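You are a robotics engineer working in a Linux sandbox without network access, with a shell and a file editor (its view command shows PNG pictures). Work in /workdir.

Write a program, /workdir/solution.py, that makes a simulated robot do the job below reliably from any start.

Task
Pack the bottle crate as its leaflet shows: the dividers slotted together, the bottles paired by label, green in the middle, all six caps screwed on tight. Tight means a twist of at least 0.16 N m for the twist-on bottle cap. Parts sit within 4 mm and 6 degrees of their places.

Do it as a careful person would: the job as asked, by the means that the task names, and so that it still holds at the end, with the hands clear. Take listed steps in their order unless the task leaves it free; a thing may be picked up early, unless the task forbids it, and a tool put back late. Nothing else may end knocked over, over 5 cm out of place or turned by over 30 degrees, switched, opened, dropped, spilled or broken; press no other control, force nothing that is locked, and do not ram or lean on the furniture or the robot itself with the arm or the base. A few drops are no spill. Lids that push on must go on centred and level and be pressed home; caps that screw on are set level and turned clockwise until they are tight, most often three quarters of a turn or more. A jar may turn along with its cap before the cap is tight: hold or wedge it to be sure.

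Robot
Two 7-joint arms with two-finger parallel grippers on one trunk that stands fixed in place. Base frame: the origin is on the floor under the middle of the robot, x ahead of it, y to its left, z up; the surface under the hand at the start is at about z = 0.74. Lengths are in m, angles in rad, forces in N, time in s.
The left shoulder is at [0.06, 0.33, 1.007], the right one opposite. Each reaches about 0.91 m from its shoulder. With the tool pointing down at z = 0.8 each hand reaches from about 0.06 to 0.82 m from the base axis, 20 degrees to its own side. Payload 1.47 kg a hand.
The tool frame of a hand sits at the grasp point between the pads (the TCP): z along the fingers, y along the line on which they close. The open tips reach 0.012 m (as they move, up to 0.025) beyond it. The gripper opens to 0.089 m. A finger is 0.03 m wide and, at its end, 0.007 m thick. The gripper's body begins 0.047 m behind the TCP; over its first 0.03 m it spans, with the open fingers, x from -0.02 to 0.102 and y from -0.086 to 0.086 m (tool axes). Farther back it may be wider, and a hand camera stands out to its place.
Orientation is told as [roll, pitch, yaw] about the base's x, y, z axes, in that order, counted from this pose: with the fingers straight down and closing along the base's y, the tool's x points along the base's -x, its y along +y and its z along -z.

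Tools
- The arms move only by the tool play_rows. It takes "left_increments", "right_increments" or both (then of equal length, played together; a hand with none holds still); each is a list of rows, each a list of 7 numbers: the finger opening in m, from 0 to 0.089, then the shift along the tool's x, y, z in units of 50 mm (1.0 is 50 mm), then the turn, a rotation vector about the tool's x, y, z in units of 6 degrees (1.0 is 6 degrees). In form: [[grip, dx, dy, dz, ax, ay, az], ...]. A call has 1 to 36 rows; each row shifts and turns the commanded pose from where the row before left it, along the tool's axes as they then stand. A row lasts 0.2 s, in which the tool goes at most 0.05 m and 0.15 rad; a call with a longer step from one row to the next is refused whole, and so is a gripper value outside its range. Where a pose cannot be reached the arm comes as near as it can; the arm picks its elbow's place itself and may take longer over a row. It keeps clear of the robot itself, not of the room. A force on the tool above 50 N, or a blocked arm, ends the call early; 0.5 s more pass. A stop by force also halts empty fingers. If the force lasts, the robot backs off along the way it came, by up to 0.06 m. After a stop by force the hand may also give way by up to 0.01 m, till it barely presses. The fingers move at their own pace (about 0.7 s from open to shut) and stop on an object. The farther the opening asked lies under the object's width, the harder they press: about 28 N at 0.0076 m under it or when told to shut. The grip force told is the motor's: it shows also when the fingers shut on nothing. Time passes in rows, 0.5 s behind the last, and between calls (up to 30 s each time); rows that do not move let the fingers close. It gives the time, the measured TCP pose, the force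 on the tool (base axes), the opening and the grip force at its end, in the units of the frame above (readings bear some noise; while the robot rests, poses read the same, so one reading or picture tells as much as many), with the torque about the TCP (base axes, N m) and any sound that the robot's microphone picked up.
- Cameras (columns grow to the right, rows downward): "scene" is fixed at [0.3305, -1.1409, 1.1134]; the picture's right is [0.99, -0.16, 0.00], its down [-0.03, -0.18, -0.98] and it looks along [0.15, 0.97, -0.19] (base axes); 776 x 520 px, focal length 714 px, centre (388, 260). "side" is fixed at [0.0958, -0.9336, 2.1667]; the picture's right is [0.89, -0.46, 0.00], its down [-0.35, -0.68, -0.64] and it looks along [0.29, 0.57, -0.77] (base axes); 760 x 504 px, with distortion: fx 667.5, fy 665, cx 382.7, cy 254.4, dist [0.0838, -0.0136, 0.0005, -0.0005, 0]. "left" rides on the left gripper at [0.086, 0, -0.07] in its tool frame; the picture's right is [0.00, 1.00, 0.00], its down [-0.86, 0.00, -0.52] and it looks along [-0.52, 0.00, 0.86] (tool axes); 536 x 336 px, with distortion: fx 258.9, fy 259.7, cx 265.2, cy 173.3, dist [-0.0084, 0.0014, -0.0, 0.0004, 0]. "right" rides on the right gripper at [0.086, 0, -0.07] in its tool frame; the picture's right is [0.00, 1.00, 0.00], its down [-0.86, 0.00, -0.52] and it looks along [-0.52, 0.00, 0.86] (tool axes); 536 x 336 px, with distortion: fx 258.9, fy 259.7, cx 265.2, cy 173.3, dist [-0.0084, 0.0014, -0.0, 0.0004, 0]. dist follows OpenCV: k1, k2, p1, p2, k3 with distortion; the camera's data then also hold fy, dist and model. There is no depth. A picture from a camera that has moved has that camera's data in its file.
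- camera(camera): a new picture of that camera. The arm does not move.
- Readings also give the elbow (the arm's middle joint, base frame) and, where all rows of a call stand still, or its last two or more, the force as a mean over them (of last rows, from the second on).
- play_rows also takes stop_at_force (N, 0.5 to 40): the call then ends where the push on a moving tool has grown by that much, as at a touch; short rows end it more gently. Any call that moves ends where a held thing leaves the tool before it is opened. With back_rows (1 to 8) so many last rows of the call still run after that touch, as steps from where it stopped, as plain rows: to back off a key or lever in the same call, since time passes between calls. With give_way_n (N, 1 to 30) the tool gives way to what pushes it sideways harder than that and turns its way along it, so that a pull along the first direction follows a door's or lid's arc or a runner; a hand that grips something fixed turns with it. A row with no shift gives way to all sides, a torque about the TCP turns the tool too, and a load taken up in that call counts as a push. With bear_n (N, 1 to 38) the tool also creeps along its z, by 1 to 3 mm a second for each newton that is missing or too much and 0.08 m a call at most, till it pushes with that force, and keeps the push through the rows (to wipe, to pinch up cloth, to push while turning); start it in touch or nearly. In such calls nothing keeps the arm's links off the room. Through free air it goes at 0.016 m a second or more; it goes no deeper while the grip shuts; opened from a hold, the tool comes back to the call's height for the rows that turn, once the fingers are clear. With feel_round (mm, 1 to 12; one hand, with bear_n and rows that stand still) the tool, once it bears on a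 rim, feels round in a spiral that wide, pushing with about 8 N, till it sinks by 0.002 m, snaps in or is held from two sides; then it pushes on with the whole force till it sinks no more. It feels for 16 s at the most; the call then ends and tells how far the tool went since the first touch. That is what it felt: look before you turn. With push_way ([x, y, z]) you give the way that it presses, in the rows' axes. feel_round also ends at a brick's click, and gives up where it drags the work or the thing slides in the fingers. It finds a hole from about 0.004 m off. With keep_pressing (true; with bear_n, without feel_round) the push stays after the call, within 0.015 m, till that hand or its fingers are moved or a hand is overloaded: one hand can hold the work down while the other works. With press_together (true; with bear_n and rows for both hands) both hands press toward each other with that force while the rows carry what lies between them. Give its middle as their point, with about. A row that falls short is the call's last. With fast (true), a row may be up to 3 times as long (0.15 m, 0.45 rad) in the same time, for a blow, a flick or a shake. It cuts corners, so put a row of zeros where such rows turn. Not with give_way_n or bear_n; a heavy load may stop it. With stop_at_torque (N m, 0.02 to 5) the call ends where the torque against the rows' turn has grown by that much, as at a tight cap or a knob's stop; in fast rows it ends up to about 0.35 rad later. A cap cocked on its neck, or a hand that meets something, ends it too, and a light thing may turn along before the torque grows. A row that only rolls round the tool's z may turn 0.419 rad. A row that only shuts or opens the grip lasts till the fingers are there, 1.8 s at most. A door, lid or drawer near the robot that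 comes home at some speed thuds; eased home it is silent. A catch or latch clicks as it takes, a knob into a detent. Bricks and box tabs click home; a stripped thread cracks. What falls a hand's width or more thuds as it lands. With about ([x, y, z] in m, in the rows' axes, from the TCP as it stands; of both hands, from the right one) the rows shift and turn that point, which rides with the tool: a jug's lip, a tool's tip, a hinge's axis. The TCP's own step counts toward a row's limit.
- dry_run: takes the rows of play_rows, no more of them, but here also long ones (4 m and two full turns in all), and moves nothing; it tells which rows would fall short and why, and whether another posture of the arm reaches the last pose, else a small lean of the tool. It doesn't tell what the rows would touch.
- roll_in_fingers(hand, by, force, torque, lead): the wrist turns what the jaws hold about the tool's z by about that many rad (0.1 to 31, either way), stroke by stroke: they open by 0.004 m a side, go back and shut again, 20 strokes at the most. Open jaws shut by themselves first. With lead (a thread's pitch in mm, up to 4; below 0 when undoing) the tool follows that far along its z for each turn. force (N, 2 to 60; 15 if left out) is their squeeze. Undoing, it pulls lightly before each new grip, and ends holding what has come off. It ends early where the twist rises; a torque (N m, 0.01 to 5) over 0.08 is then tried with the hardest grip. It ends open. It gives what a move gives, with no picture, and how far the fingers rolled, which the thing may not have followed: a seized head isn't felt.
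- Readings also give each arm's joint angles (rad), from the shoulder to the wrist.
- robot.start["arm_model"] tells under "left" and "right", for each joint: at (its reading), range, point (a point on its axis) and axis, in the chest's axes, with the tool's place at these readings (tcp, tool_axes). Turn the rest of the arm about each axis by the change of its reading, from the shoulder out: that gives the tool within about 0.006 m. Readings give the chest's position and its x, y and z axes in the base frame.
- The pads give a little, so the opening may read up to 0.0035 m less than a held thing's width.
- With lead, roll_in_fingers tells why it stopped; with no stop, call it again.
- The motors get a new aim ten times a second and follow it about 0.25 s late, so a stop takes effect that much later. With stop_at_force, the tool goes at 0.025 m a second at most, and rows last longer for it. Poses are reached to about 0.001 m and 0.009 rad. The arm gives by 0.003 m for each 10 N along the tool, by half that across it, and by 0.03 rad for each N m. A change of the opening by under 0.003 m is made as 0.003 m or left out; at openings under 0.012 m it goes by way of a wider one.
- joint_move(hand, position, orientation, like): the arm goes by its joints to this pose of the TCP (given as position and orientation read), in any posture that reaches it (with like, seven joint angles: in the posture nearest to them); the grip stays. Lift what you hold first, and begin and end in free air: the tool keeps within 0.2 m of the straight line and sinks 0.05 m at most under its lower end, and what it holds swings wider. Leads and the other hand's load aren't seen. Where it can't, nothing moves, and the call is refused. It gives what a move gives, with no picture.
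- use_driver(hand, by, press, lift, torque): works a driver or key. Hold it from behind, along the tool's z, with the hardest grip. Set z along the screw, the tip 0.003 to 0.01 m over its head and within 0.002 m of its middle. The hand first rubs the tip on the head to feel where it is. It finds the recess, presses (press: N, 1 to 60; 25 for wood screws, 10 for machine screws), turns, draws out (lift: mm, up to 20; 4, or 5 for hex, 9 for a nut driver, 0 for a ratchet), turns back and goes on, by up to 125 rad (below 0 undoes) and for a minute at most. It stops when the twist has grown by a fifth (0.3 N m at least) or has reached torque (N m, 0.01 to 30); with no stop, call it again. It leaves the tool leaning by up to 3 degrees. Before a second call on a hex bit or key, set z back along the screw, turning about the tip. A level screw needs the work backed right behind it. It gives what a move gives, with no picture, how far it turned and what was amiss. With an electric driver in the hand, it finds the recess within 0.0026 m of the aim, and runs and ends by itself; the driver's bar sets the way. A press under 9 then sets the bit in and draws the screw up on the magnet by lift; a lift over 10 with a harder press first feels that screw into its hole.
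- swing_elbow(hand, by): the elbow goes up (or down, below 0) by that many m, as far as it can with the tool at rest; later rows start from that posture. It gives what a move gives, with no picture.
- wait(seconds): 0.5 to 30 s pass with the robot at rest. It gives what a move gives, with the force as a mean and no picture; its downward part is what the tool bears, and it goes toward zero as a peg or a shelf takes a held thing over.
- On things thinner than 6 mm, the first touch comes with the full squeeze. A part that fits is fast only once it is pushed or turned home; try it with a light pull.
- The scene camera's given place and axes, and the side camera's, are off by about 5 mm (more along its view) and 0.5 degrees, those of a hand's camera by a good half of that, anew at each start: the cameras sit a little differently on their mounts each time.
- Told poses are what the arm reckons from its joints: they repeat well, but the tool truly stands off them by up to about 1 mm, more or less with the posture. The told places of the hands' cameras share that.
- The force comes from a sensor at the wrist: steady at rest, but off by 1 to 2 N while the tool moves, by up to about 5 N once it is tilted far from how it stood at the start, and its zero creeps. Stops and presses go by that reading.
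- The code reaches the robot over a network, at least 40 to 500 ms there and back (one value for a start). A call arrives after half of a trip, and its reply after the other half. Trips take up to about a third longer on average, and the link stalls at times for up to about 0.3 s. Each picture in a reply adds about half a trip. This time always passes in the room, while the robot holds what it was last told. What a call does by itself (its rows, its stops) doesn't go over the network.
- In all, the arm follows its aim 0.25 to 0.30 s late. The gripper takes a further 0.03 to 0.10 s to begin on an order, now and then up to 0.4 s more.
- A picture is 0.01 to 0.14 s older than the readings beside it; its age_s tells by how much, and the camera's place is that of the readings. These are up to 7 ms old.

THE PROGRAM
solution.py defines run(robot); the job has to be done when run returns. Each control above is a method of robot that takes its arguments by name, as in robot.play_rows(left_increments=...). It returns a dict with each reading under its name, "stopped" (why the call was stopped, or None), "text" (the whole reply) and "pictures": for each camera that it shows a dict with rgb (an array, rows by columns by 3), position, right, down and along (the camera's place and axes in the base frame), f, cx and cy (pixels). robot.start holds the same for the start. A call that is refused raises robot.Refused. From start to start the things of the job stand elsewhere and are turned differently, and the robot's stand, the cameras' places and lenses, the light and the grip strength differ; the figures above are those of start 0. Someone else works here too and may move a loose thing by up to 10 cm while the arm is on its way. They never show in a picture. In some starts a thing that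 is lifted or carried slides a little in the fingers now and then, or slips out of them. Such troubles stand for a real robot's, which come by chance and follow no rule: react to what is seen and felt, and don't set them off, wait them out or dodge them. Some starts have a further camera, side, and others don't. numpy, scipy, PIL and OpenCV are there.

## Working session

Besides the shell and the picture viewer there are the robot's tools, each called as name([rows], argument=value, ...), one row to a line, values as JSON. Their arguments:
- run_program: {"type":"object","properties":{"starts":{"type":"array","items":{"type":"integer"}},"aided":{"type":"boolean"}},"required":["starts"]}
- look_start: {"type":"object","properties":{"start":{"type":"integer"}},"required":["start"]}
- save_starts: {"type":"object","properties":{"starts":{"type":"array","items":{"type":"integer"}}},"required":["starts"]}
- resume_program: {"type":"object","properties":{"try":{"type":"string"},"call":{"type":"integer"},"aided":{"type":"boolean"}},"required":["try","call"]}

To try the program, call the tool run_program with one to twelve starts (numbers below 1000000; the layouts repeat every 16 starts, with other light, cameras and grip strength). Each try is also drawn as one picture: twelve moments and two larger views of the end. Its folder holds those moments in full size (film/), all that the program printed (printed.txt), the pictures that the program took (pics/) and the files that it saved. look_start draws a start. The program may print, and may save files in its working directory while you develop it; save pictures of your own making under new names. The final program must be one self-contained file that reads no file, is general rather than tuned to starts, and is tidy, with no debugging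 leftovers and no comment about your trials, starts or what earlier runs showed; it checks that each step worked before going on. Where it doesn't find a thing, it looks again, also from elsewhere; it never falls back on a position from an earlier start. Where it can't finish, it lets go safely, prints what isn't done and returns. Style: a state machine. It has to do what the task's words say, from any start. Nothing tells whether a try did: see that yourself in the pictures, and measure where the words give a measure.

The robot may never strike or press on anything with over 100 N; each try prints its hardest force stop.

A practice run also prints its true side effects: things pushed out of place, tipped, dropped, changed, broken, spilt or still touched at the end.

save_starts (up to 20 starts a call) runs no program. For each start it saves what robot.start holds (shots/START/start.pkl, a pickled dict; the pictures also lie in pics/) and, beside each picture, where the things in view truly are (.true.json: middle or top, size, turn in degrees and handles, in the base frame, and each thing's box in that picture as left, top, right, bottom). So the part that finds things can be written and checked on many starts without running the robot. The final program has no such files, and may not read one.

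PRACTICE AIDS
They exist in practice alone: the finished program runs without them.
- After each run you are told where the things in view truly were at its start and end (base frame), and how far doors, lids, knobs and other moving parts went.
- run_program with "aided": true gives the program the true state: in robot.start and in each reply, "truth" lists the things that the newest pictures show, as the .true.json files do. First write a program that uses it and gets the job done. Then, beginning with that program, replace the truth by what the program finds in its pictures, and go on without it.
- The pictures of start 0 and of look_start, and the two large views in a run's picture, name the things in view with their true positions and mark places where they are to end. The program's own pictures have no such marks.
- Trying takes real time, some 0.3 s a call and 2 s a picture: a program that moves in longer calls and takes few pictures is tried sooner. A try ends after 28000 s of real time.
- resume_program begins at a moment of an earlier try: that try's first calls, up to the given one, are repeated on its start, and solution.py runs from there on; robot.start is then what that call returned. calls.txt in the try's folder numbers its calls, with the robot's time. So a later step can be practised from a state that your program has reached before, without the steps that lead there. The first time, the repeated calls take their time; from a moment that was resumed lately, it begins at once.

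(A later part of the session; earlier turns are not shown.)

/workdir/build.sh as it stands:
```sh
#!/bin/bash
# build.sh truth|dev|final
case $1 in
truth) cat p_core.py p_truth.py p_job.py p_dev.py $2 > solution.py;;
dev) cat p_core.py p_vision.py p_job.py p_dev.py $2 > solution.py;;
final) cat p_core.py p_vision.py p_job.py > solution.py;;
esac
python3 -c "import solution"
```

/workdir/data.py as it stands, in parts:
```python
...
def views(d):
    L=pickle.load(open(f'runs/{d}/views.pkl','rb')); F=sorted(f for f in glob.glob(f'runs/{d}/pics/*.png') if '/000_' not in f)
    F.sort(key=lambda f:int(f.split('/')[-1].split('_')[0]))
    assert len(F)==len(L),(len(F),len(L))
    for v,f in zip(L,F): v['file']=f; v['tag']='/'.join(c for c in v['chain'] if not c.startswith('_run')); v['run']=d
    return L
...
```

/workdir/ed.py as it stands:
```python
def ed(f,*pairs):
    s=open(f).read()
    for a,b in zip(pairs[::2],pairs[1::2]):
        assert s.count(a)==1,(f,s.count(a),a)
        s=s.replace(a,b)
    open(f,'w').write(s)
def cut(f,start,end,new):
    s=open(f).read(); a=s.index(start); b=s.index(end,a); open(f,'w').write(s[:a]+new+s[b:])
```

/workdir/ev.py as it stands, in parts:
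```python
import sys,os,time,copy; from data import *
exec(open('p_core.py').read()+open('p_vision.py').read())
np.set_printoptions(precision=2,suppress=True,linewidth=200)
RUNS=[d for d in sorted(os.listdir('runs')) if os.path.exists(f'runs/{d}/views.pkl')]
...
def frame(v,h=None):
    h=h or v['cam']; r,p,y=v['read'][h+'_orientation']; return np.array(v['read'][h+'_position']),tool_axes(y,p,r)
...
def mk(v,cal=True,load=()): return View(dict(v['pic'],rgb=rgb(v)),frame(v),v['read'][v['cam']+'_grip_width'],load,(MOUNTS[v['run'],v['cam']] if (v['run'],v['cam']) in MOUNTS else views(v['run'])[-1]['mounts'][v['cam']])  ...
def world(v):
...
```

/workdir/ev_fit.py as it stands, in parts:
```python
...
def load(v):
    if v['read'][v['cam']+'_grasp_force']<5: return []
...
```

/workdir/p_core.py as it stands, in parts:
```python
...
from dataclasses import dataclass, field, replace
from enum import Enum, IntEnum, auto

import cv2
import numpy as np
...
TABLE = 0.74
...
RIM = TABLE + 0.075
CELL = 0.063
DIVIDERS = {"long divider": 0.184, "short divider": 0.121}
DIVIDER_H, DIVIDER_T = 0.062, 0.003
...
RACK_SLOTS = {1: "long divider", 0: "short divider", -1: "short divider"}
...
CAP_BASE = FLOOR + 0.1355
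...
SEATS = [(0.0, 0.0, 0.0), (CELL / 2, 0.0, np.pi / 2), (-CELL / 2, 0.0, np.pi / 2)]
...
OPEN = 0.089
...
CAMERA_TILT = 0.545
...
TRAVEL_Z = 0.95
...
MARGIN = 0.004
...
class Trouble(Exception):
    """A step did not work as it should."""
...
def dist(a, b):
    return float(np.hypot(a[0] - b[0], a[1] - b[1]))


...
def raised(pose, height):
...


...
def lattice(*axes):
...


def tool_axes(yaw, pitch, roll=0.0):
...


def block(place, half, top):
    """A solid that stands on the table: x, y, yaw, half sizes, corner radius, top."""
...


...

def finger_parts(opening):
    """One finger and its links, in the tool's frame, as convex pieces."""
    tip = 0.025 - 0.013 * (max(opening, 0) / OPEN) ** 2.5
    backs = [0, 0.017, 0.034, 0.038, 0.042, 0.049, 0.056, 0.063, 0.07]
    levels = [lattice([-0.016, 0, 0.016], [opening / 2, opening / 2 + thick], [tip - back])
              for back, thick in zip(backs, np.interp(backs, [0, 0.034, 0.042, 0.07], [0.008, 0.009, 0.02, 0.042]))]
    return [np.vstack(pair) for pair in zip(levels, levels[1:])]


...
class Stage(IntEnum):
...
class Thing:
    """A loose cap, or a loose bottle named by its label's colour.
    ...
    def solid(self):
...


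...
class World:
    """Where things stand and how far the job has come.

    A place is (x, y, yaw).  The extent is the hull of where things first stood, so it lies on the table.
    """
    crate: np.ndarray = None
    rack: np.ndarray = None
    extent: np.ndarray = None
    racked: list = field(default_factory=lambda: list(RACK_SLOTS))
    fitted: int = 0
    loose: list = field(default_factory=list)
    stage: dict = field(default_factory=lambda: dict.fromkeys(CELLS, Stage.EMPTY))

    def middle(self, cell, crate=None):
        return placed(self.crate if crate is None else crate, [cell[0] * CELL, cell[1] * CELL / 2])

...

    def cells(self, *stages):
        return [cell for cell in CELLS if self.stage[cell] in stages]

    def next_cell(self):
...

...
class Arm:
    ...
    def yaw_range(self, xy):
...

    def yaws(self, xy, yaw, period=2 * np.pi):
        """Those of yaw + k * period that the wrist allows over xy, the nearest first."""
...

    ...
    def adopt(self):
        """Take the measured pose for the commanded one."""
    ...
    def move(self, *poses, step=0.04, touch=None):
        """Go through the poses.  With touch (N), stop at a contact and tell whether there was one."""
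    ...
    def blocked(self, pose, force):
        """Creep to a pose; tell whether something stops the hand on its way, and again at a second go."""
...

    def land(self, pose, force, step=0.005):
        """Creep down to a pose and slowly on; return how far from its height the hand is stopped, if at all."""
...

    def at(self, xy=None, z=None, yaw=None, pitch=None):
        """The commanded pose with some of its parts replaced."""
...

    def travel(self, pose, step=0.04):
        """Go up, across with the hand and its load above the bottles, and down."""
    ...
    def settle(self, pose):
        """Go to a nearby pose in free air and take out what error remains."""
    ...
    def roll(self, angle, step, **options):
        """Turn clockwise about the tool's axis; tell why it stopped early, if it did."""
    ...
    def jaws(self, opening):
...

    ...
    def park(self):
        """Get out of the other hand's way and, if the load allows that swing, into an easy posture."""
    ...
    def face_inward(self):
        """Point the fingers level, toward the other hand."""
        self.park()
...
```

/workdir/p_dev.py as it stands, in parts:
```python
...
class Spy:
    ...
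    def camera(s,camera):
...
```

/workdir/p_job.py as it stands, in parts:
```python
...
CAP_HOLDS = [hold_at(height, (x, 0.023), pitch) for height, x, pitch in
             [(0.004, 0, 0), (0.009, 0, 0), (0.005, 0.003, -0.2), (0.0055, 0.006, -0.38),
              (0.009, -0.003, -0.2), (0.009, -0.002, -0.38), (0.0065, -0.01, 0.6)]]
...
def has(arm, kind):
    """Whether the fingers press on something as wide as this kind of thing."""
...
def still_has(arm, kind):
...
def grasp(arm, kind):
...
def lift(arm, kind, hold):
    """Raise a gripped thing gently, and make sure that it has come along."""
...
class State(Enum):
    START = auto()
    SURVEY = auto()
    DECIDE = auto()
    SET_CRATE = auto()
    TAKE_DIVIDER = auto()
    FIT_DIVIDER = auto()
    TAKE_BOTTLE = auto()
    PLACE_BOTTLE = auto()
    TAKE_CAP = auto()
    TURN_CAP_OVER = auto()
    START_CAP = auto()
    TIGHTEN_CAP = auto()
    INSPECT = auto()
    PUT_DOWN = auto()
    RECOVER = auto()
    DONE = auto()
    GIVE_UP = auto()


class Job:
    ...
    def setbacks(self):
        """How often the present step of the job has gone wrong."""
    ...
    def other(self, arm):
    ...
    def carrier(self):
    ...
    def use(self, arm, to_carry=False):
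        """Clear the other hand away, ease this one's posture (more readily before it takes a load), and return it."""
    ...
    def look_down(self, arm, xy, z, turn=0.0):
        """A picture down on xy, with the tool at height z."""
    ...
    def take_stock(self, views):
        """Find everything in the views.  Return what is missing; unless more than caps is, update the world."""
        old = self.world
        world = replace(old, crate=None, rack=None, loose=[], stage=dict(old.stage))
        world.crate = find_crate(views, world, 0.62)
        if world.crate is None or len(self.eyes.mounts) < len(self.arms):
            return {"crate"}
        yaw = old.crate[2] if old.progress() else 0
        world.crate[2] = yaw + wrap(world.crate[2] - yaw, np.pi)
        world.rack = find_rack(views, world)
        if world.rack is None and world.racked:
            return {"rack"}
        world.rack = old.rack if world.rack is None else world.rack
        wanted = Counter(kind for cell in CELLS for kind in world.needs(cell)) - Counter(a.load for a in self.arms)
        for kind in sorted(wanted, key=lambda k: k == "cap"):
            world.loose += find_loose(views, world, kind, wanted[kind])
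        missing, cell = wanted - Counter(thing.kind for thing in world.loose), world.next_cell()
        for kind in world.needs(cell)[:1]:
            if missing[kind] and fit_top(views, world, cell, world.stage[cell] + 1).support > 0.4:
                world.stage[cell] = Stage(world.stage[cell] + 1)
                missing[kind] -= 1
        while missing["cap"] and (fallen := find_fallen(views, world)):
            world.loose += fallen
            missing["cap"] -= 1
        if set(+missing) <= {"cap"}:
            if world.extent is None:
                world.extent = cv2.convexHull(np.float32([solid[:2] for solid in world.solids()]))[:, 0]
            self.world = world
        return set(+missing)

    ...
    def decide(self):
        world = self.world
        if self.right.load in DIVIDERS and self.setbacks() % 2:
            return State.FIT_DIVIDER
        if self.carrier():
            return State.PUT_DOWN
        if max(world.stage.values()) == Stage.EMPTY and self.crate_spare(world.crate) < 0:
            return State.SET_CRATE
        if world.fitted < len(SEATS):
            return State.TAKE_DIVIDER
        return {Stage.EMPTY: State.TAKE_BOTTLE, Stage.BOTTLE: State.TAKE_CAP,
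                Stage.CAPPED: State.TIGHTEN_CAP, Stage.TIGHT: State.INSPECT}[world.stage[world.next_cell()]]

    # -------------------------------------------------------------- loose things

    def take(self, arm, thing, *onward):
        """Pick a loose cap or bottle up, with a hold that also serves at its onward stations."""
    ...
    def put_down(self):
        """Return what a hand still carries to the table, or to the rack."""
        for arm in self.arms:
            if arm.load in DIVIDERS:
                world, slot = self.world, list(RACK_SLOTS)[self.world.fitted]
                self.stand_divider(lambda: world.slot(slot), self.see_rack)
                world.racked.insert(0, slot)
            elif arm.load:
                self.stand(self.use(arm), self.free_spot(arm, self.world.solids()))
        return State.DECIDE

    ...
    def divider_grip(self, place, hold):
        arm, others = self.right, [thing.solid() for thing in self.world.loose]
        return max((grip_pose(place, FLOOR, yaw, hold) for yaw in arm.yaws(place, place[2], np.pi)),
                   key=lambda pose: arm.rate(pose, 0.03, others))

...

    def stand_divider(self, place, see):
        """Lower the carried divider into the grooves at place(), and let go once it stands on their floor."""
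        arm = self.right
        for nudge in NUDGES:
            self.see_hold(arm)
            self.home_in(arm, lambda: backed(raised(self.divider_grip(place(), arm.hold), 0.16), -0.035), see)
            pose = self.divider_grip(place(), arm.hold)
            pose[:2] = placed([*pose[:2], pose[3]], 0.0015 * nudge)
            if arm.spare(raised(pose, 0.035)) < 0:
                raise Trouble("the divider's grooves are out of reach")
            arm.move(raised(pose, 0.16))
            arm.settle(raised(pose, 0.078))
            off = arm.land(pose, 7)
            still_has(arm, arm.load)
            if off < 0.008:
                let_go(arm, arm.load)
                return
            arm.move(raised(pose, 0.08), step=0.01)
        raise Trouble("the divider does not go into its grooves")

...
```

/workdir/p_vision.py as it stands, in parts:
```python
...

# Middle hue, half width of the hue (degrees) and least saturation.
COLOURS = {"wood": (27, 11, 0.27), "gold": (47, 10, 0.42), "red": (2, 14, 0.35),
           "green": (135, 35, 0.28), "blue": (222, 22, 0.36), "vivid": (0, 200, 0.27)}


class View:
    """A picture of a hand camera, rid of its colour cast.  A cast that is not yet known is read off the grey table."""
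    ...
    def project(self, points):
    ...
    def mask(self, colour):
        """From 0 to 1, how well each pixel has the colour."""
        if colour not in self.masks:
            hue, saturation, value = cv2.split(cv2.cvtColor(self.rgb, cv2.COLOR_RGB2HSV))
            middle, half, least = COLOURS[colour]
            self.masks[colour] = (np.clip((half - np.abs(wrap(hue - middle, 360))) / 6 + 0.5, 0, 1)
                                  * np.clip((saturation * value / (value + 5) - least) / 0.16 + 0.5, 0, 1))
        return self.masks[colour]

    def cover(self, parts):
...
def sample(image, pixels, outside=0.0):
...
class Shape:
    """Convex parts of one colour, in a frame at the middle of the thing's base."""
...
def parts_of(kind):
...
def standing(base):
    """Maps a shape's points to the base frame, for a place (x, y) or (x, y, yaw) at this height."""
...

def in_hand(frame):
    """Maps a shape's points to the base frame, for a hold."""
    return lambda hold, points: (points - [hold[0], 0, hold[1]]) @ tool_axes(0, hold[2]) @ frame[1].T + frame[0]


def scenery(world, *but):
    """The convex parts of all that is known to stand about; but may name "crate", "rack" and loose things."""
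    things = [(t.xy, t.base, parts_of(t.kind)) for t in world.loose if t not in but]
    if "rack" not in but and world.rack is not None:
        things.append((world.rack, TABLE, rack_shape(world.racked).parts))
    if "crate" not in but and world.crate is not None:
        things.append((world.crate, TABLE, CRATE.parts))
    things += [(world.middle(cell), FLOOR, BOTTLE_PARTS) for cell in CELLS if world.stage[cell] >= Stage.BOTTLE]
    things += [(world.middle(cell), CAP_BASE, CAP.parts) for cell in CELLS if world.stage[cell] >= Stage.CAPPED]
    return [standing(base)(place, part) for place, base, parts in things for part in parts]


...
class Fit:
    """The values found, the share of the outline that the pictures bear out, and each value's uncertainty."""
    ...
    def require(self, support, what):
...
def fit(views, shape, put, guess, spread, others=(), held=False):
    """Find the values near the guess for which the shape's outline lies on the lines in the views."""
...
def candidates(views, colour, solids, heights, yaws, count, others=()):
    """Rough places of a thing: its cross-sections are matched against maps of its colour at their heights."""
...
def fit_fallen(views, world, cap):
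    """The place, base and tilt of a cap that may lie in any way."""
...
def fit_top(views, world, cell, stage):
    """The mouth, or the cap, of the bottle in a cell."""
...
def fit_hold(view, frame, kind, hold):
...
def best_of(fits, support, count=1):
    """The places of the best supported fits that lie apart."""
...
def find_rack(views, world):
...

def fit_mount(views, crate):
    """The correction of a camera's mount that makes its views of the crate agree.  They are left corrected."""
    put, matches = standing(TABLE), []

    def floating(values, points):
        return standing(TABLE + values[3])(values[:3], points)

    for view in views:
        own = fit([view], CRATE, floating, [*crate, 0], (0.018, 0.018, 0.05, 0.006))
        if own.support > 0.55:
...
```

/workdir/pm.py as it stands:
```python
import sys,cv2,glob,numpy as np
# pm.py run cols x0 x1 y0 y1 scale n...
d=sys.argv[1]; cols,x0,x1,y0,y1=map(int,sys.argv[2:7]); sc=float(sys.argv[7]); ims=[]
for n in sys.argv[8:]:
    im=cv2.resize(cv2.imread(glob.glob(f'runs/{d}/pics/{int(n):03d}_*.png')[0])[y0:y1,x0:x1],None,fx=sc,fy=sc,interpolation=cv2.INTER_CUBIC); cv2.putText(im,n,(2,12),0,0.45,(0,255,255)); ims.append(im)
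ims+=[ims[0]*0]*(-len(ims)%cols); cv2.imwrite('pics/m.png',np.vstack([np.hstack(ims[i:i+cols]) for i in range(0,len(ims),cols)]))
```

View /workdir/pics/m.png

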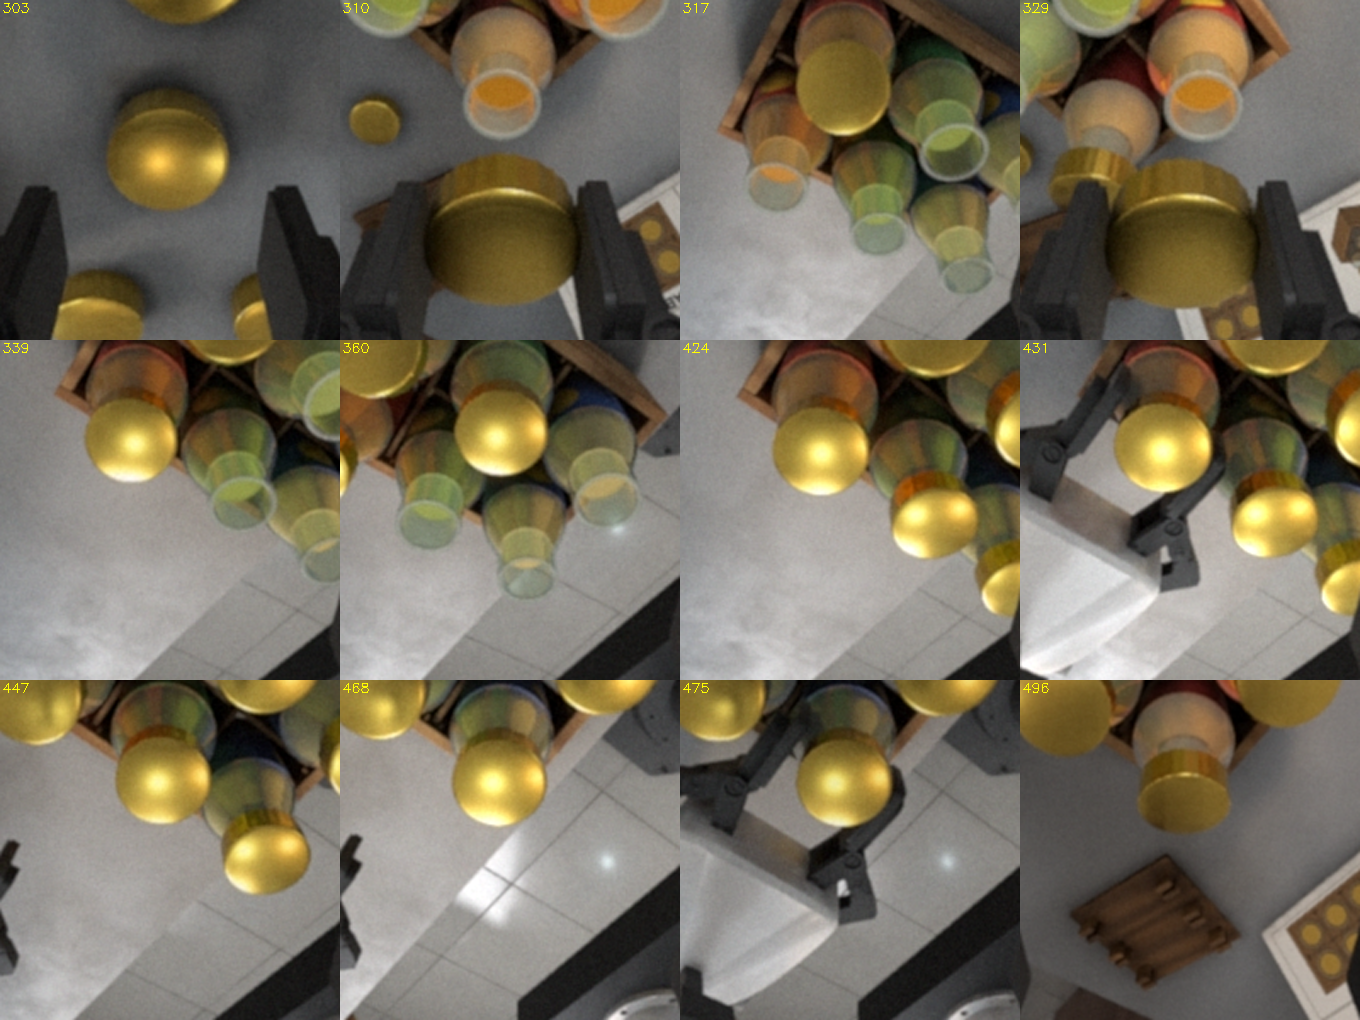

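```bash
cd /workdir && cat runs/024_start2009/pics/317_right.json | tr -d ' \n' | cut -c1-600; echo; awk '$1>=255 && $1<=277' runs/024_start2009/calls.txt | tr '\n' ';' | sed 's/ s play_rows//g'; echo; grep -h "FIT cap in cell" runs/02[13]*/printed.txt runs/019*/printed.txt | grep -oE "sup [0-9.]+" | sort | uniq -c | tr -s ' \n' ' '; echo; cat >> ev.py <<'E'
import json
def raw(run,n,opening=0.089,mount=np.zeros(6),load=()):
    f=glob.glob(f'runs/{run}/pics/{n:03d}_*.png')[0]; cam=f.split('_')[-1][:-4]; j=json.load(open(f[:-4]+'.json')); j['rgb']=cv2.imread(f)[...,::-1].copy()
    C=np.transpose([j['right'],j['down'],j['along']]); s,c=np.sin(CAMERA_TILT),np.cos(CAMERA_TILT)
    R=C@np.array([[0,1,0],[-c,0,-s],[-s,0,c]]); P=np.array(j['position'])-R@[0.086,0,-0.07]
    first=min(int(g.split('/')[-1][:3]) for g in glob.glob(f'runs/{run}/pics/*_{cam}.png') if '/000_' not in g)
    return View(j,(P,R),opening,load,mount,None if n==first else raw(run,first).cast)
E
cat > t1.py <<'E'
from ev import *
np.set_printoptions(precision=4)
w=World(crate=np.array([.5,.093,0]))
for n,cell in ((317,(1,-1)),(339,(1,1)),(360,(0,-1)),(380,(0,1)),(424,(1,1)),(496,(1,-1))):
    v=raw('024_start2009',n); f=fit_top([v],w,cell,Stage.CAPPED); 
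    g=fit_fallen([v],World(),Thing('cap',f.values,CAP_BASE)); print(n,v.frame[0],f.values,'%.2f'%f.support,g.values,'%.2f'%g.support)
v=raw('024_start2009',310,0.04); print(fit_top([v],w,(1,-1),Stage.BOTTLE),fit_hold(v,v.frame,'cap',np.array([0,.027,0])))
v=raw('024_start2009',329,0.04); print(fit_top([v],w,(1,1),Stage.BOTTLE),fit_hold(v,v.frame,'cap',np.array([0,.027,0])))
E
python t1.py; cat > solution.py <<'E'
import numpy as np
def run(robot):
    def show(r):
        P=np.array(r['right_position']); print(r['clock'],P,np.round(np.degrees(r['right_orientation']),1),r['right_ft_force'],r['right_torque'],r['right_grip_width'],r['right_grasp_force'],r.get('stopped'))
        T=robot.camera(camera='right')['truth']
        for t in sorted(T,key=lambda t:np.linalg.norm(t['centre']-P))[:2]: print('   ',t)
    show(robot.start)
E
```

```text
{"position":[0.604,-0.0134,1.0752],"right":[-0.8605,-0.5095,0.002],"down":[-0.4351,0.737,0.5171],"along":[-0.265,0.444,-0.856],"f":258.9,"cx":265.2,"cy":173.3,"fy":259.7,"dist":[-0.0084,0.0014,-0.0,0.0004,0],"model":"radial","age_s":0.049}

255 493.7;256 494.9;257 495.1 s camera;258 497.8;259 499.4 s joint_move;260 502.7;261 503.0 s camera;262 506.3;263 506.5 s camera;264 507.6;265 509.8;266 511.2;267 513.1;268 518.7;269 518.9 s camera;270 520.7;271 523.6;272 526.8;273 528.4;274 529.8;275 531.0;276 531.3 s camera;277 533.8;
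 1 sup 0.51 1 sup 0.54 2 sup 0.55 1 sup 0.56 1 sup 0.57 2 sup 0.59 1 sup 0.60 4 sup 0.61 2 sup 0.62 6 sup 0.63 3 sup 0.65 5 sup 0.66 11 sup 0.67 9 sup 0.68 8 sup 0.69 3 sup 0.70 11 sup 0.71 7 sup 0.72 15 sup 0.73 3 sup 0.74 17 sup 0.75 17 sup 0.76 10 sup 0.77 9 sup 0.78 9 sup 0.79 5 sup 0.81 3 sup 0.82 7 sup 0.83 9 sup 0.84 6 sup 0.85 3 sup 0.86 7 sup 0.87 1 sup 0.88 3 sup 0.89 
317 [0.5601 0.0604 1.0051] [0.5625 0.0583] 0.73 [0.5641 0.0562 0.8888 0.4444 0.0792] 0.87
339 [0.5526 0.1156 1.0015] [0.5655 0.1231] 0.60 [ 0.5648  0.1246  0.8833 -0.6046 -0.2418] 0.74
360 [0.4975 0.0615 1.0021] [0.5019 0.0587] 0.67 [ 0.5022  0.0582  0.8829 -0.3896 -0.0988] 0.66
380 [0.4993 0.1233 1.0015] [0.5032 0.121 ] 0.66 [ 0.5016  0.1233  0.8818 -0.5002 -0.3437] 0.68
424 [0.5568 0.1186 0.9904] [0.5657 0.1232] 0.62 [ 0.5645  0.1253  0.8837 -0.5248 -0.2105] 0.77
496 [0.5599 0.0603 0.9949] [0.5624 0.0554] 0.55 [0.5626 0.0552 0.8804 0.2829 0.2114] 0.90
Fit(values=array([0.5575, 0.062 ]), support=np.float64(0.935064935064935), doubt=array([0.0001, 0.0001])) Fit(values=array([ 0.0043,  0.0259, -0.0021]), support=np.float64(0.6557377049180327), doubt=array([0.0003, 0.0008, 0.0333]))
Fit(values=array([0.5582, 0.1258]), support=np.float64(0.935064935064935), doubt=array([0.0001, 0.0001])) Fit(values=array([0.0025, 0.0262, 0.013 ]), support=np.float64(0.6333333333333333), doubt=array([0.0003, 0.0009, 0.0372]))
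```

resume_program(try="024_start2009", call=271, aided=true)

```text
start 2009: the program ran to its end; ended at 524 s after 1 calls; force stops 0; side effects: bc cap6 is still touched; picture: runs/025_start2009/film.png
truly, at the start (base frame, m): bottle crate middle [0.604, 0.13, 0.777], turned 53.0 degrees; long divider middle [0.714, -0.149, 0.779], turned -107.0 degrees; short divider middle [0.633, -0.125, 0.779], turned -107.0 degrees; short divider middle [0.673, -0.137, 0.779], turned -107.0 degrees; ripe mango bottle middle [0.685, 0.301, 0.814], turned 173.0 degrees; ripe mango bottle middle [0.588, 0.463, 0.814], turned -70.0 degrees; green mango bottle middle [0.48, 0.398, 0.814], turned -2.0 degrees; green mango bottle middle [0.72, 0.498, 0.814], turned 134.0 degrees; mango milk bottle middle [0.774, 0.416, 0.814], turned 87.0 degrees; mango milk bottle middle [0.596, 0.316, 0.814], turned -17.0 degrees; twist-on bottle cap middle [0.401, 0.154, 0.748], turned -14.0 degrees; twist-on bottle cap middle [0.402, -0.122, 0.748], turned -76.0 degrees; twist-on bottle cap middle [0.442, -0.206, 0.748], turned -83.0 degrees; twist-on bottle cap middle [0.55, -0.075, 0.748], turned -91.0 degrees; twist-on bottle cap middle [0.4, -0.043, 0.748], turned -179.0 degrees; twist-on bottle cap middle [0.485, -0.072, 0.748], turned -124.0 degrees
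truly, at the end (base frame, m): bottle crate middle [0.5, 0.093, 0.777], turned 0.0 degrees; long divider middle [0.5, 0.093, 0.779], turned -180.0 degrees; short divider middle [0.468, 0.094, 0.779], turned -90.0 degrees; short divider middle [0.53, 0.093, 0.779], turned -90.0 degrees; ripe mango bottle middle [0.562, 0.123, 0.822], turned 137.0 degrees; ripe mango bottle middle [0.562, 0.059, 0.822], turned -78.0 degrees; green mango bottle middle [0.498, 0.061, 0.822], turned 9.0 degrees; green mango bottle middle [0.5, 0.123, 0.822], turned 147.0 degrees; mango milk bottle middle [0.439, 0.124, 0.822], turned 103.0 degrees; mango milk bottle middle [0.436, 0.062, 0.822], turned -18.0 degrees; twist-on bottle cap middle [0.509, -0.156, 0.748], turned -14.0 degrees; twist-on bottle cap middle [0.402, -0.122, 0.748], turned -76.0 degrees; twist-on bottle cap middle [0.442, -0.206, 0.748], turned -83.0 degrees; twist-on bottle cap middle [0.55, -0.075, 0.748], turned -91.0 degrees; twist-on bottle cap middle [0.4, -0.043, 0.748], turned -179.0 degrees; twist-on bottle cap middle [0.559, 0.063, 0.895], turned 14.0 degrees
523.6 [0.5607 0.0611 0.9137] [ -0.1   0.  -44.6] [-0.6, -0.2, 0.4] [0.03, 0.03, 0.02] 0.04 23.8 stopped in row 11 (right hand): the force on the tool changed by as much as was asked; the commanded pose now lies on the row's line, as far along as the tool got
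    {'name': 'twist-on bottle cap', 'centre': [0.559, 0.063, 0.895], 'size': [0.04, 0.04, 0.016], 'yaw': 14.0, 'tilt': 26, 'foot_top_z': [0.876, 0.915]}
    {'name': 'ripe mango bottle', 'centre': [0.562, 0.059, 0.822], 'size': [0.054, 0.054, 0.148], 'yaw': -78.0, 'tilt': 0, 'foot_top_z': [0.748, 0.896]}
```

```bash
cd /workdir && cat > t2.py <<'E'
import re,glob,numpy as np
L=[]
for f in sorted(glob.glob('runs/02[13]_*/printed.txt')+glob.glob('runs/019*/printed.txt')):
    T=open(f).read().split('\n')
    for i,l in enumerate(T):
        if 'start_cap/roll' in l:
            g=lambda s:[np.array(eval(x)) for x in re.findall(r'\[[-0-9., ]+\]',s)]
            a,b=g(T[i-1]),g(l); h=[x for x in T[i-8:i] if 'held?' in x]; h=[float(x) for x in re.findall(r'-?\d+\.\d*',h[-1].split('[')[1])] if h else [9,9,9]
            L.append([*h,(a[0][2]-h[2]/1e3-.8915)*1e3,(b[0][2]-h[2]/1e3-.8915)*1e3,a[2][2],b[2][2],np.hypot(*a[2][:2]),np.hypot(*b[2][:2]),(a[1][2]-b[1][2])%360,b[0][2]*1e3])
L=np.array(L); np.set_printoptions(precision=1,suppress=True,linewidth=200)
print(len(L),'hx hy hz zland zroll Fzland Fzroll Fxyland Fxyroll turn zabs'); print(np.percentile(L,[0,2,10,50,90,98,100],axis=0)); print(L[np.argsort(-L[:,4])[:5]]); print(L[np.argsort(-abs(L[:,0]))[:5]])
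E
python t2.py
```

```text
202 hx hy hz zland zroll Fzland Fzroll Fxyland Fxyroll turn zabs
[[ -2.8  -1.   11.7  -0.6  -2.4  -3.2   2.4   0.1   0.1 194.  903.7]
 [ -1.8  -0.7  14.5   0.7  -1.2  -0.7   3.2   0.1   0.2 194.  906.2]
 [ -0.9  -0.5  17.7   1.1  -0.7  -0.1   3.7   0.3   0.5 194.  909.3]
 [  0.3   0.   18.7   1.7  -0.1   0.4   4.6   0.6   1.2 195.  910.1]
 [  1.4   0.5  19.7   2.4   0.4   1.    5.4   1.2   2.1 195.  910.7]
 [  2.3   1.1  23.8   2.8   0.8   1.3   6.    1.6   2.4 196.  915.2]
 [  4.3   1.2  25.    3.5   1.6   1.6   6.4   2.1   4.1 196.  916.4]]
[[  4.3   0.2  16.5   3.5   1.6  -3.2   3.2   0.9   1.2 195.  909.6]
 [  0.7   0.2  17.7   2.6   1.    1.    4.    0.7   2.1 195.  910.2]
 [  0.1  -0.4  17.8   2.8   0.9   0.5   3.4   0.5   0.2 195.  910.2]
 [  2.3   0.3  19.7   2.4   0.8   0.    4.7   0.6   1.5 195.  912. ]
 [  0.8   0.3  18.    2.8   0.8   0.6   5.    1.    1.7 195.  910.3]]
[[  4.3   0.2  16.5   3.5   1.6  -3.2   3.2   0.9   1.2 195.  909.6]
 [  2.8  -0.3  17.6   2.4   0.3   0.6   5.2   0.4   1.4 195.  909.4]
 [ -2.8   0.1  18.4   1.8   0.    0.9   4.4   1.    1.9 195.  909.9]
 [  2.7   0.1  19.5   1.4  -0.4   0.2   5.8   0.8   2.  195.  910.6]
 [ -2.4   0.1  17.1   1.3  -0.6   0.8   4.8   1.4   1.3 195.  908. ]]
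```

```bash
cd /workdir && ./build.sh final; ls runs/024_start2002/pics | grep png | tr '\n' ' ' | sed 's/.png//g; s/_right/R/g; s/_left/L/g' | cut -c1-420; cat > t2.py <<'E'
from ev import *
exec(open('p_job.py').read())
L=[]
for r in RUNS:
    if r[:3] not in('021','023'): continue
    for v in views(r):
        if v['tag']=='start_cap':
            w=mk(v); P,R=w.frame; t=min(v['truth'],key=lambda t:np.linalg.norm(t['centre']-P)); h=(t['centre']-P)@R
            f=fit_hold(w,w.frame,'cap',CAP_HOLDS[0]); c=(in_hand(w.frame)(f.values,np.array([0,0,.008]))-P)@R
            W=world(v); m=fit_top([w],W,W.next_cell(),Stage.BOTTLE).values; b=min((t for t in v['truth'] if 'mango' in t['name']),key=lambda t:dist(t['centre'],m)); e=np.append(m-b['centre'][:2],0)@R
            L.append([h[0]*1e3,c[0]*1e3,-f.values[0]*1e3,e[0]*1e3,e[1]*1e3,(h[2]-c[2])*1e3,np.degrees(f.values[2]),t['tilt'],f.support])
L=np.array(L); L=L[L[:,7]<90]; print(len(L))
for n,x in (('miss now',L[:,0]+L[:,3]),('miss w/ centre',L[:,0]+L[:,3]-L[:,1]),('miss w/ hold0',L[:,0]+L[:,3]-L[:,2]),('miss y',L[:,4]),('dz',L[:,5]),('pitch',L[:,6]),('tilt',L[:,7]),('sup',L[:,8])): print(n,np.percentile(x,[0,2,16,50,84,98,100]))
E
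python t2.py
```

```text
000L 000R 000_scene 000_side 005L 008L 010L 015R 018R 020R 023R 025R 028R 030R 032R 035R 040L 043L 045L 047L 050L 052L 058R 060R 072L 074L 076L 081R 084R 086R 089R 091R 109R 111R 126R 140R 142R 154R 164L 168R 182R 203L 205L 207L 211R 214R 216R 218R 222L 225L 227L 231R 233R 235R 238R 242L 244L 246L 251R 253R 255R 257R 261L 263L 266L 270R 272R 274R 276R 281L 283L 285L 289R 291R 293R 296R 300L 302L 304L 308R 310R 312R 3
138
miss now [-1.6  -1.2  -0.5   0.44  1.57  2.49  2.88]
miss w/ centre [-2.76 -1.17  0.06  0.86  1.65  2.86  3.05]
miss w/ hold0 [-4.25 -3.62 -1.92 -0.3   2.12  4.08  5.08]
miss y [-1.61 -1.26 -0.64 -0.11  0.51  0.94  1.38]
dz [-2.9  -2.   -0.91  0.01  1.    2.1   3.06]
pitch [-4.24 -3.18 -1.49 -0.45  1.09  3.89  4.98]
tilt [0. 0. 0. 0. 1. 1. 1.]
sup [0.5  0.54 0.67 0.79 0.87 0.92 0.92]
```

```bash
cd /workdir && python pm.py 024_start2002 3 120 470 30 280 1.25 182 211 214 216 218 238
```

```text
(no output)
```

View /workdir/pics/m.png

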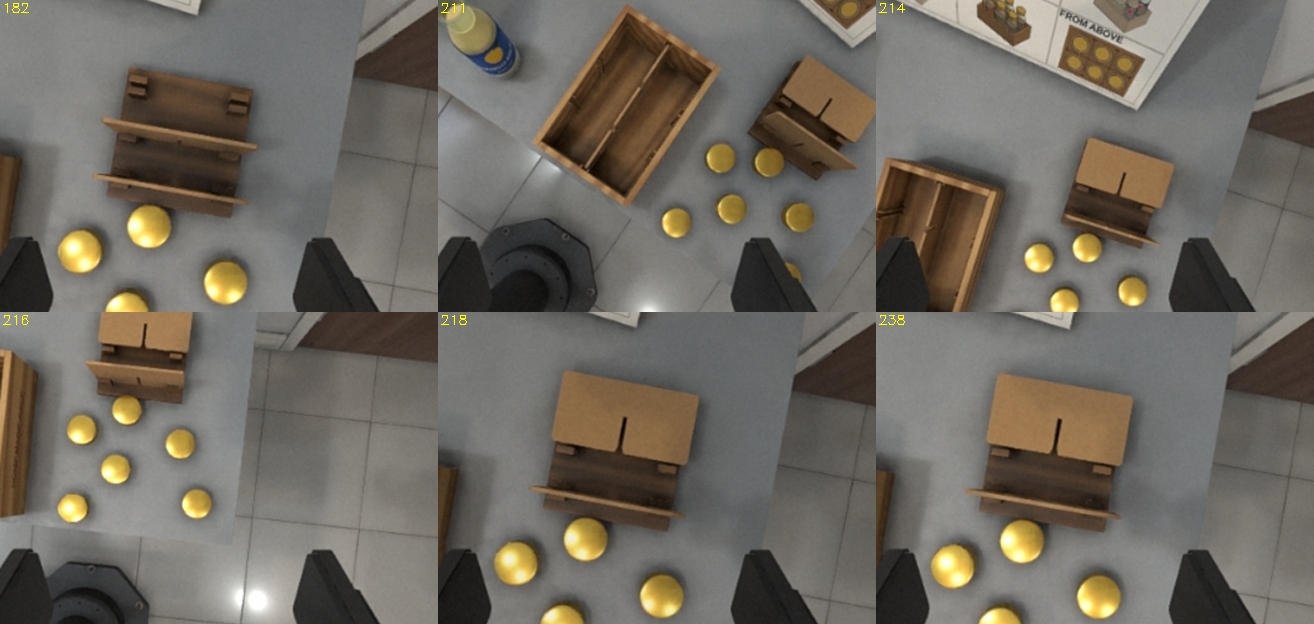

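```bash
cd /workdir && python - <<'E'
from ed import *
ed('p_core.py','''    A place is (x, y, yaw).  The extent is the hull of where things first stood, so it lies on the table.
    """
    crate: np.ndarray = None
    rack: np.ndarray = None
''','''    A place is (x, y, yaw); that of a dropped divider is its middle, yaw, pitch and roll (0 when upright).
    The extent is the hull of where things first stood, so it lies on the table.
    """
    crate: np.ndarray = None
    rack: np.ndarray = None
    dropped: np.ndarray = None
''','''    def cells(self, *stages):
''','''    def next_divider(self):
        return list(RACK_SLOTS.values())[self.fitted]

    def cells(self, *stages):
''')
ed('p_vision.py','''# Middle hue, half width of the hue (degrees) and least saturation.
COLOURS = {"wood": (27, 11, 0.27), "gold": (47, 10, 0.42), "red": (2, 14, 0.35),
           "green": (135, 35, 0.28), "blue": (222, 22, 0.36), "vivid": (0, 200, 0.27)}
''','''# Middle hue, half width of the hue (degrees) and least saturation.
COLOURS = {"wood": (27, 11, 0.27), "light wood": (30, 11, 0.27), "gold": (47, 10, 0.42), "red": (2, 14, 0.35),
           "green": (135, 35, 0.28), "blue": (222, 22, 0.36), "vivid": (0, 200, 0.27)}
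''','''        return self.masks[colour]
''','''            if colour == "light wood":
                self.masks[colour] *= np.clip(value / 110 - 0.6, 0, 1)
        return self.masks[colour]
''','''def in_hand(frame):
''','''def toppled(values, points):
    """Maps a dropped divider's points to the base frame, for its place."""
    return Rotation.from_euler("ZYX", values[3:]).apply(np.subtract(points, [0, 0, DIVIDER_H / 2])) + values[:3]


def in_hand(frame):
''','''    return [standing(base)(place, part) for place, base, parts in things for part in parts]
''','''    dropped = [] if world.dropped is None else [toppled(world.dropped, *parts_of(world.next_divider()))]
    return dropped + [standing(base)(place, part) for place, base, parts in things for part in parts]
''','''def fit_mount(views, crate):
''','''def slit_contrast(views, kind, values):
    """How clearly a dropped divider shows slits where it should have them, if it lies at this place."""
    slits, low = ((-CELL / 2, CELL / 2), 0.6) if kind == "long divider" else ((0,), 0.1)
    lines = [lattice(np.add(slits, aside), [0], DIVIDER_H * np.linspace(low, low + 0.3, 5))
             for aside in np.linspace(-0.009, 0.009, 13)]
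    contrasts = []
    for view in views:
        profile = sample(view.rgb, view.project(np.stack([toppled(values, line) for line in lines])))[..., 0]
        contrasts.append(np.median(1 - (profile[4:-4].min(0) + 1) / (profile[[0, -1]].min(0) + 1)))
    return np.percentile(contrasts, 70)


def fit_dropped(views, world, guess):
    others = scenery(replace(world, dropped=None, loose=[]), "rack")
    board = Shape(parts_of(world.next_divider()), "light wood")
    return fit(views, board, toppled, guess, (0.008, 0.008, 0.008, 0.1, 0.2, 0.3), others)


def find_dropped(views, world):
    """The place of the next divider if it lies or leans somewhere, else None."""
    kind, found = world.next_divider(), []
    plate = [block((0, 0, 0), (DIVIDERS[kind] / 2, 0.4 * DIVIDER_H), RIM)]
    for z in (TABLE + 0.006, TABLE + 0.022):
        for x, y, yaw in candidates(views, "light wood", plate, [z], np.radians(np.arange(0, 180, 6)), 4,
                                    scenery(world)):
            near = sorted(views, key=lambda view: dist(view.place, (x, y)))[:4]
            one = max((fit_dropped(near, world, [x, y, z, yaw, 0, np.pi / 2 + roll]) for roll in (0, -0.6, 0.6)),
                      key=lambda one: one.support)
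            one = fit_dropped(near, world, one.values)
            for values in (one.values, one.values * [1, 1, 1, 1, -1, -1] + [0, 0, 0, np.pi, 0, np.pi]):
                found.append((slit_contrast(near, kind, values), one.support, values))
    return found


def fit_mount(views, crate):
''')
E
cat > ev_drop.py <<'E'
from ev import *
np.set_printoptions(precision=3)
def show(name,vs,W):
    t=time.time(); F=find_dropped(vs,W); F.sort(key=lambda f:-f[0]-f[1])
    print(name,'%.0fs'%(time.time()-t),*['| slit %.2f sup %.2f %s'%f for f in F[:2]])
V=[v for v in views('023_start1013') if 128<v['n']<142]; W=world(V[-1]); W.rack=None; W.loose=[]
show('1013',[mk(v) for v in V],W)
show('2002',[raw('024_start2002',n) for n in (203,205,207,211,214,216)],World(crate=np.array([.569,.001,0]),fitted=1))
for r in RUNS[-4:]:
    V=[v for v in views(r) if v['tag']=='survey/look_down'][:6]; c=[v for v in views(r) if v['world']['crate'] is not None][0]['world']['crate']
    show(r,[mk(v) for v in V],World(crate=c,fitted=1))
E
python ev_drop.py
```

```text
1013 1s | slit 0.43 sup 0.95 [ 0.619 -0.158  0.758  2.137  0.28   1.59 ] | slit 0.43 sup 0.94 [ 0.619 -0.158  0.758  2.137  0.281  1.591]
2002 1s | slit 0.45 sup 0.74 [ 0.742 -0.212  0.768  1.572 -0.024  1.605] | slit 0.45 sup 0.74 [ 0.742 -0.212  0.768  1.572 -0.026  1.604]
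023_start2 1s | slit 0.01 sup 0.55 [ 0.483  0.496  0.742 -0.015 -0.016  1.591] | slit 0.02 sup 0.51 [ 0.483  0.495  0.751 -0.005  0.006  1.879]
023_start3 1s | slit -0.02 sup 0.59 [ 0.498  0.497  0.743 -0.006 -0.012  1.635] | slit -0.02 sup 0.59 [0.498 0.497 0.743 3.135 0.012 1.507]
023_start5 1s | slit 0.00 sup 0.58 [0.285 0.508 0.744 2.361 0.047 0.934] | slit 0.00 sup 0.58 [ 0.285  0.508  0.744  5.503 -0.047  2.207]
023_start6 1s | slit 0.01 sup 0.64 [ 0.45   0.497  0.749  3.154 -0.03   1.327] | slit 0.00 sup 0.64 [0.45  0.497 0.749 6.296 0.03  1.814]
```

```bash
cd /workdir && python - <<'E'
from ed import *
ed('p_vision.py','''                found.append((slit_contrast(near, kind, values), one.support, values))
    return found
''','''                if one.support > 0.42 and (contrast := slit_contrast(near, kind, values)) > 0.13:
                    found.append(Fit(values, one.support + contrast, one.doubt))
    return next(iter(best_of(found, 0.7)), None)
''')
ed('p_core.py','''def finger_parts(opening):
    """One finger and its links, in the tool's frame, as convex pieces."""
    tip = 0.025 - 0.013 * (max(opening, 0) / OPEN) ** 2.5
''','''def tip_reach(opening):
    return 0.025 - 0.013 * (max(opening, 0) / OPEN) ** 2.5


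def finger_parts(opening):
    """One finger and its links, in the tool's frame, as convex pieces."""
    tip = tip_reach(opening)
''')
ed('p_job.py','''    FIT_DIVIDER = auto()
''','''    PICK_DIVIDER_UP = auto()
    FIT_DIVIDER = auto()
''','''        world = replace(old, crate=None, rack=None, loose=[], stage=dict(old.stage))
''','''        world = replace(old, crate=None, rack=None, dropped=None, loose=[], stage=dict(old.stage))
''','''        world.rack = find_rack(views, world)
        if world.rack is None and world.racked:
            return {"rack"}
        world.rack = old.rack if world.rack is None else world.rack
''','''        if old.rack is not None and world.fitted < len(SEATS) and not self.carrier():
            world.dropped = find_dropped(views, world)
            world.racked = list(RACK_SLOTS)[world.fitted + (world.dropped is not None):]
        world.rack = find_rack(views, world)
        if world.rack is None and world.racked and world.dropped is None:
            return {"rack"}
        world.rack = old.rack if world.rack is None else world.rack
        for cell in world.cells(Stage.CAPPED):
            bare, capped = (fit_top(views, world, cell, stage).support for stage in (Stage.BOTTLE, Stage.CAPPED))
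            if capped < 0.3 and bare > capped + 0.3:
                world.stage[cell] = Stage.BOTTLE
''','''        world = self.world
        if self.right.load in DIVIDERS and self.setbacks() % 2:
            return State.FIT_DIVIDER
        if self.carrier():
            return State.PUT_DOWN
''','''        world = self.world
        if self.left.load in DIVIDERS or self.right.load in DIVIDERS and self.setbacks() % 2:
            return State.FIT_DIVIDER
        if self.carrier():
            return State.PUT_DOWN
        if world.dropped is not None:
            return State.PICK_DIVIDER_UP
''','''            return State.TAKE_DIVIDER
        return {Stage.EMPTY: State.TAKE_BOTTLE, Stage.BOTTLE: State.TAKE_CAP,
                Stage.CAPPED: State.TIGHTEN_CAP, Stage.TIGHT: State.INSPECT}[world.stage[world.next_cell()]]
''','''            return State.TAKE_DIVIDER
        if world.cells(Stage.EMPTY):
            return State.TAKE_BOTTLE
        if world.cells(Stage.CAPPED) and not world.loose:
            return State.TIGHTEN_CAP
        return State.TAKE_CAP if world.cells(Stage.BOTTLE) else State.INSPECT
''','''            if arm.load in DIVIDERS:
                world, slot = self.world, list(RACK_SLOTS)[self.world.fitted]
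''','''            if arm.load in DIVIDERS and arm is self.right:
                world, slot = self.world, list(RACK_SLOTS)[self.world.fitted]
''','''        arm, others = self.right, [thing.solid() for thing in self.world.loose]
''','''        arm, others = self.carrier() or self.right, [thing.solid() for thing in self.world.loose]
''','''    def stand_divider(self, place, see):
        """Lower the carried divider into the grooves at place(), and let go once it stands on their floor."""
        arm = self.right
''','''    def edge_grip(self, arms):
        """The best of these hands, its pose and its opening for pinching the dropped divider's long edges."""
        place, solids, options = self.world.dropped, self.world.solids(), []
        opening, sag = DIVIDER_H * abs(np.sin(place[5])) + 0.014, DIVIDER_H / 2 * abs(np.cos(place[5]))
        for arm, along, (turn, sign) in product(arms, (0, -0.02, 0.02, -0.04, 0.04), ((0, 1), (np.pi, -1))):
            tips = toppled(place, [along, 0, DIVIDER_H / 2]) - [0, 0, sag]
            for yaw, pitch in product(arm.yaws(tips, place[3] + turn), [sign * place[4]]):
                pose = np.array([*(tips - tip_reach(opening) * tool_axes(yaw, pitch)[:, 2]), yaw, pitch])
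                options.append((arm.rate(raised(pose, 0.004), opening, solids) - 0.3 * abs(along), arm, pose))
        rate, arm, pose = max(options, key=lambda option: option[0])
        if rate < -MARGIN:
            raise Trouble("no hand can get at the dropped divider")
        return arm, pose, opening

    def pick_divider_up(self):
        """Pinch a dropped divider's long edges.  One that leans steeply stands up between the fingers."""
        world, kind = self.world, self.world.next_divider()
        arm = self.use(self.edge_grip(self.arms)[0], to_carry=True)
        views = [self.look_down(arm, world.dropped, TRAVEL_Z, turn) for turn in (-1.0, 1.0)]
        world.dropped = fit_dropped(views, world, world.dropped).require(0.4, "dropped divider")
        _, pose, arm.opening = self.edge_grip([arm])
        arm.travel(raised(pose, 0.08))
        arm.settle(raised(pose, 0.07))
        if arm.land(pose, 4) > 0.004 and arm.pose[2] > pose[2]:
            raise Trouble("the fingers met something on their way down")
        arm.move(raised(arm.pose, 0.0025))
        width, place, world.dropped = arm.jaws(0), world.dropped, None
        if has(arm, kind) and np.cos(place[5]) > 0:
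            arm.jaws(0.012)
            arm.move(raised(arm.pose, 0.041), step=0.01)
            grasp(arm, kind)
            lift(arm, kind, np.array([(place[:3] - pose[:3]) @ arm.aim[1][:, 0], DIVIDER_H + 0.002, 0]))
        elif width > DIVIDER_H / 2:
            self.pass_divider(arm, kind, place)
        else:
            raise Trouble("the fingers did not get the dropped divider")
        return State.FIT_DIVIDER

    def pass_divider(self, giver, kind, place):
        """Bring a divider, pinched by its edges at this place, into the other hand with its top edge first."""
        taker, (tool, axes), stretch = self.other(giver), giver.frame(), 0.31 * DIVIDERS[kind]
        middle, *ends = (toppled(place, lattice([0, -stretch, stretch], [0], [DIVIDER_H + 0.002])) - tool) @ axes
        handle = max(ends, key=lambda end: abs(end[0]))
        meeting = np.array([0.52, 0.06 * giver.side, 1.02, np.pi / 2 * taker.side, np.pi / 2])
        yaw = giver.yaws(meeting, 0 if handle[1] * taker.side > 0 else np.pi)[0]
        offer = np.array([*(meeting[:3] - tool_axes(yaw, 0) @ handle), yaw, 0])
        giver.move(raised(giver.pose, 0.015), step=0.003)
        giver.travel(offer + [0, 0.05 * giver.side, 0, 0, 0])
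        taker.face_inward()
        taker.opening = 0.04
        taker.settle(meeting)
        taker.roll(np.pi / 2 * giver.side, 0.3)
        if giver.blocked(offer, 5):
            raise Trouble("the divider met the other hand's fingers")
        if taker.jaws(0) < DIVIDER_T / 2:
            raise Trouble("the other hand did not get the divider")
        taker.load = kind
        taker.hold = np.array([giver.aim[1] @ (middle - handle) @ taker.aim[1][:, 0], DIVIDER_H + 0.002, 0])
        giver.jaws(OPEN)
        giver.move(raised(giver.pose, 0.06), step=0.015)
        giver.park()
        still_has(taker, kind)
        taker.park()

    def stand_divider(self, place, see):
        """Lower the carried divider into the grooves at place(), and let go once it stands on their floor."""
        arm = self.carrier()
''')
ed('p_core.py','''from enum import Enum, IntEnum, auto
''','''from enum import Enum, IntEnum, auto
from itertools import product
''')
E
python - <<'E'
import numpy as np
for y in (-.06,-.09,0): 
    b=np.arctan2(y+.33,.46); print(y,b-np.pi+2.82)
E
cat > prep_div.py <<'E'

def PREP(j):
    fd=j.fit_divider; done=[]
    def fit_divider():
        w=j.world; a=j.right
        if w.fitted in done or not a.load: return fd()
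        done.append(w.fitted); rng=np.random.default_rng(int(w.crate[0]*1e7)+w.fitted)
        kind=int(rng.integers(3)); print('DROP kind',kind)
        if kind==0:
            p=a.at(z=rng.uniform(.93,.98)); p[:2]+=rng.uniform(-.012,.012,2); a.move(raised(a.pose,.05),p)
        else:
            s=rng.uniform(.1,.65); p=a.at(a.pose[:2]+s*(np.array([.52,0])-a.pose[:2]),.985); p[3]=np.clip(p[3]+rng.uniform(-.9,.9),*a.yaw_range(p)); a.travel(p)
        a.jaws(.03); a.load=None; a.adopt()
        return State.RECOVER
    j.fit_divider=fit_divider
    j.take_bottle=lambda: State.GIVE_UP
    sb=j.setbacks; j.setbacks=lambda: sb() if sb()<5 else 10
E
./build.sh dev prep_div.py
```

```text
-0.06 0.2091808436131135
-0.09 0.1592946266055426
0 0.30071021759741434
```

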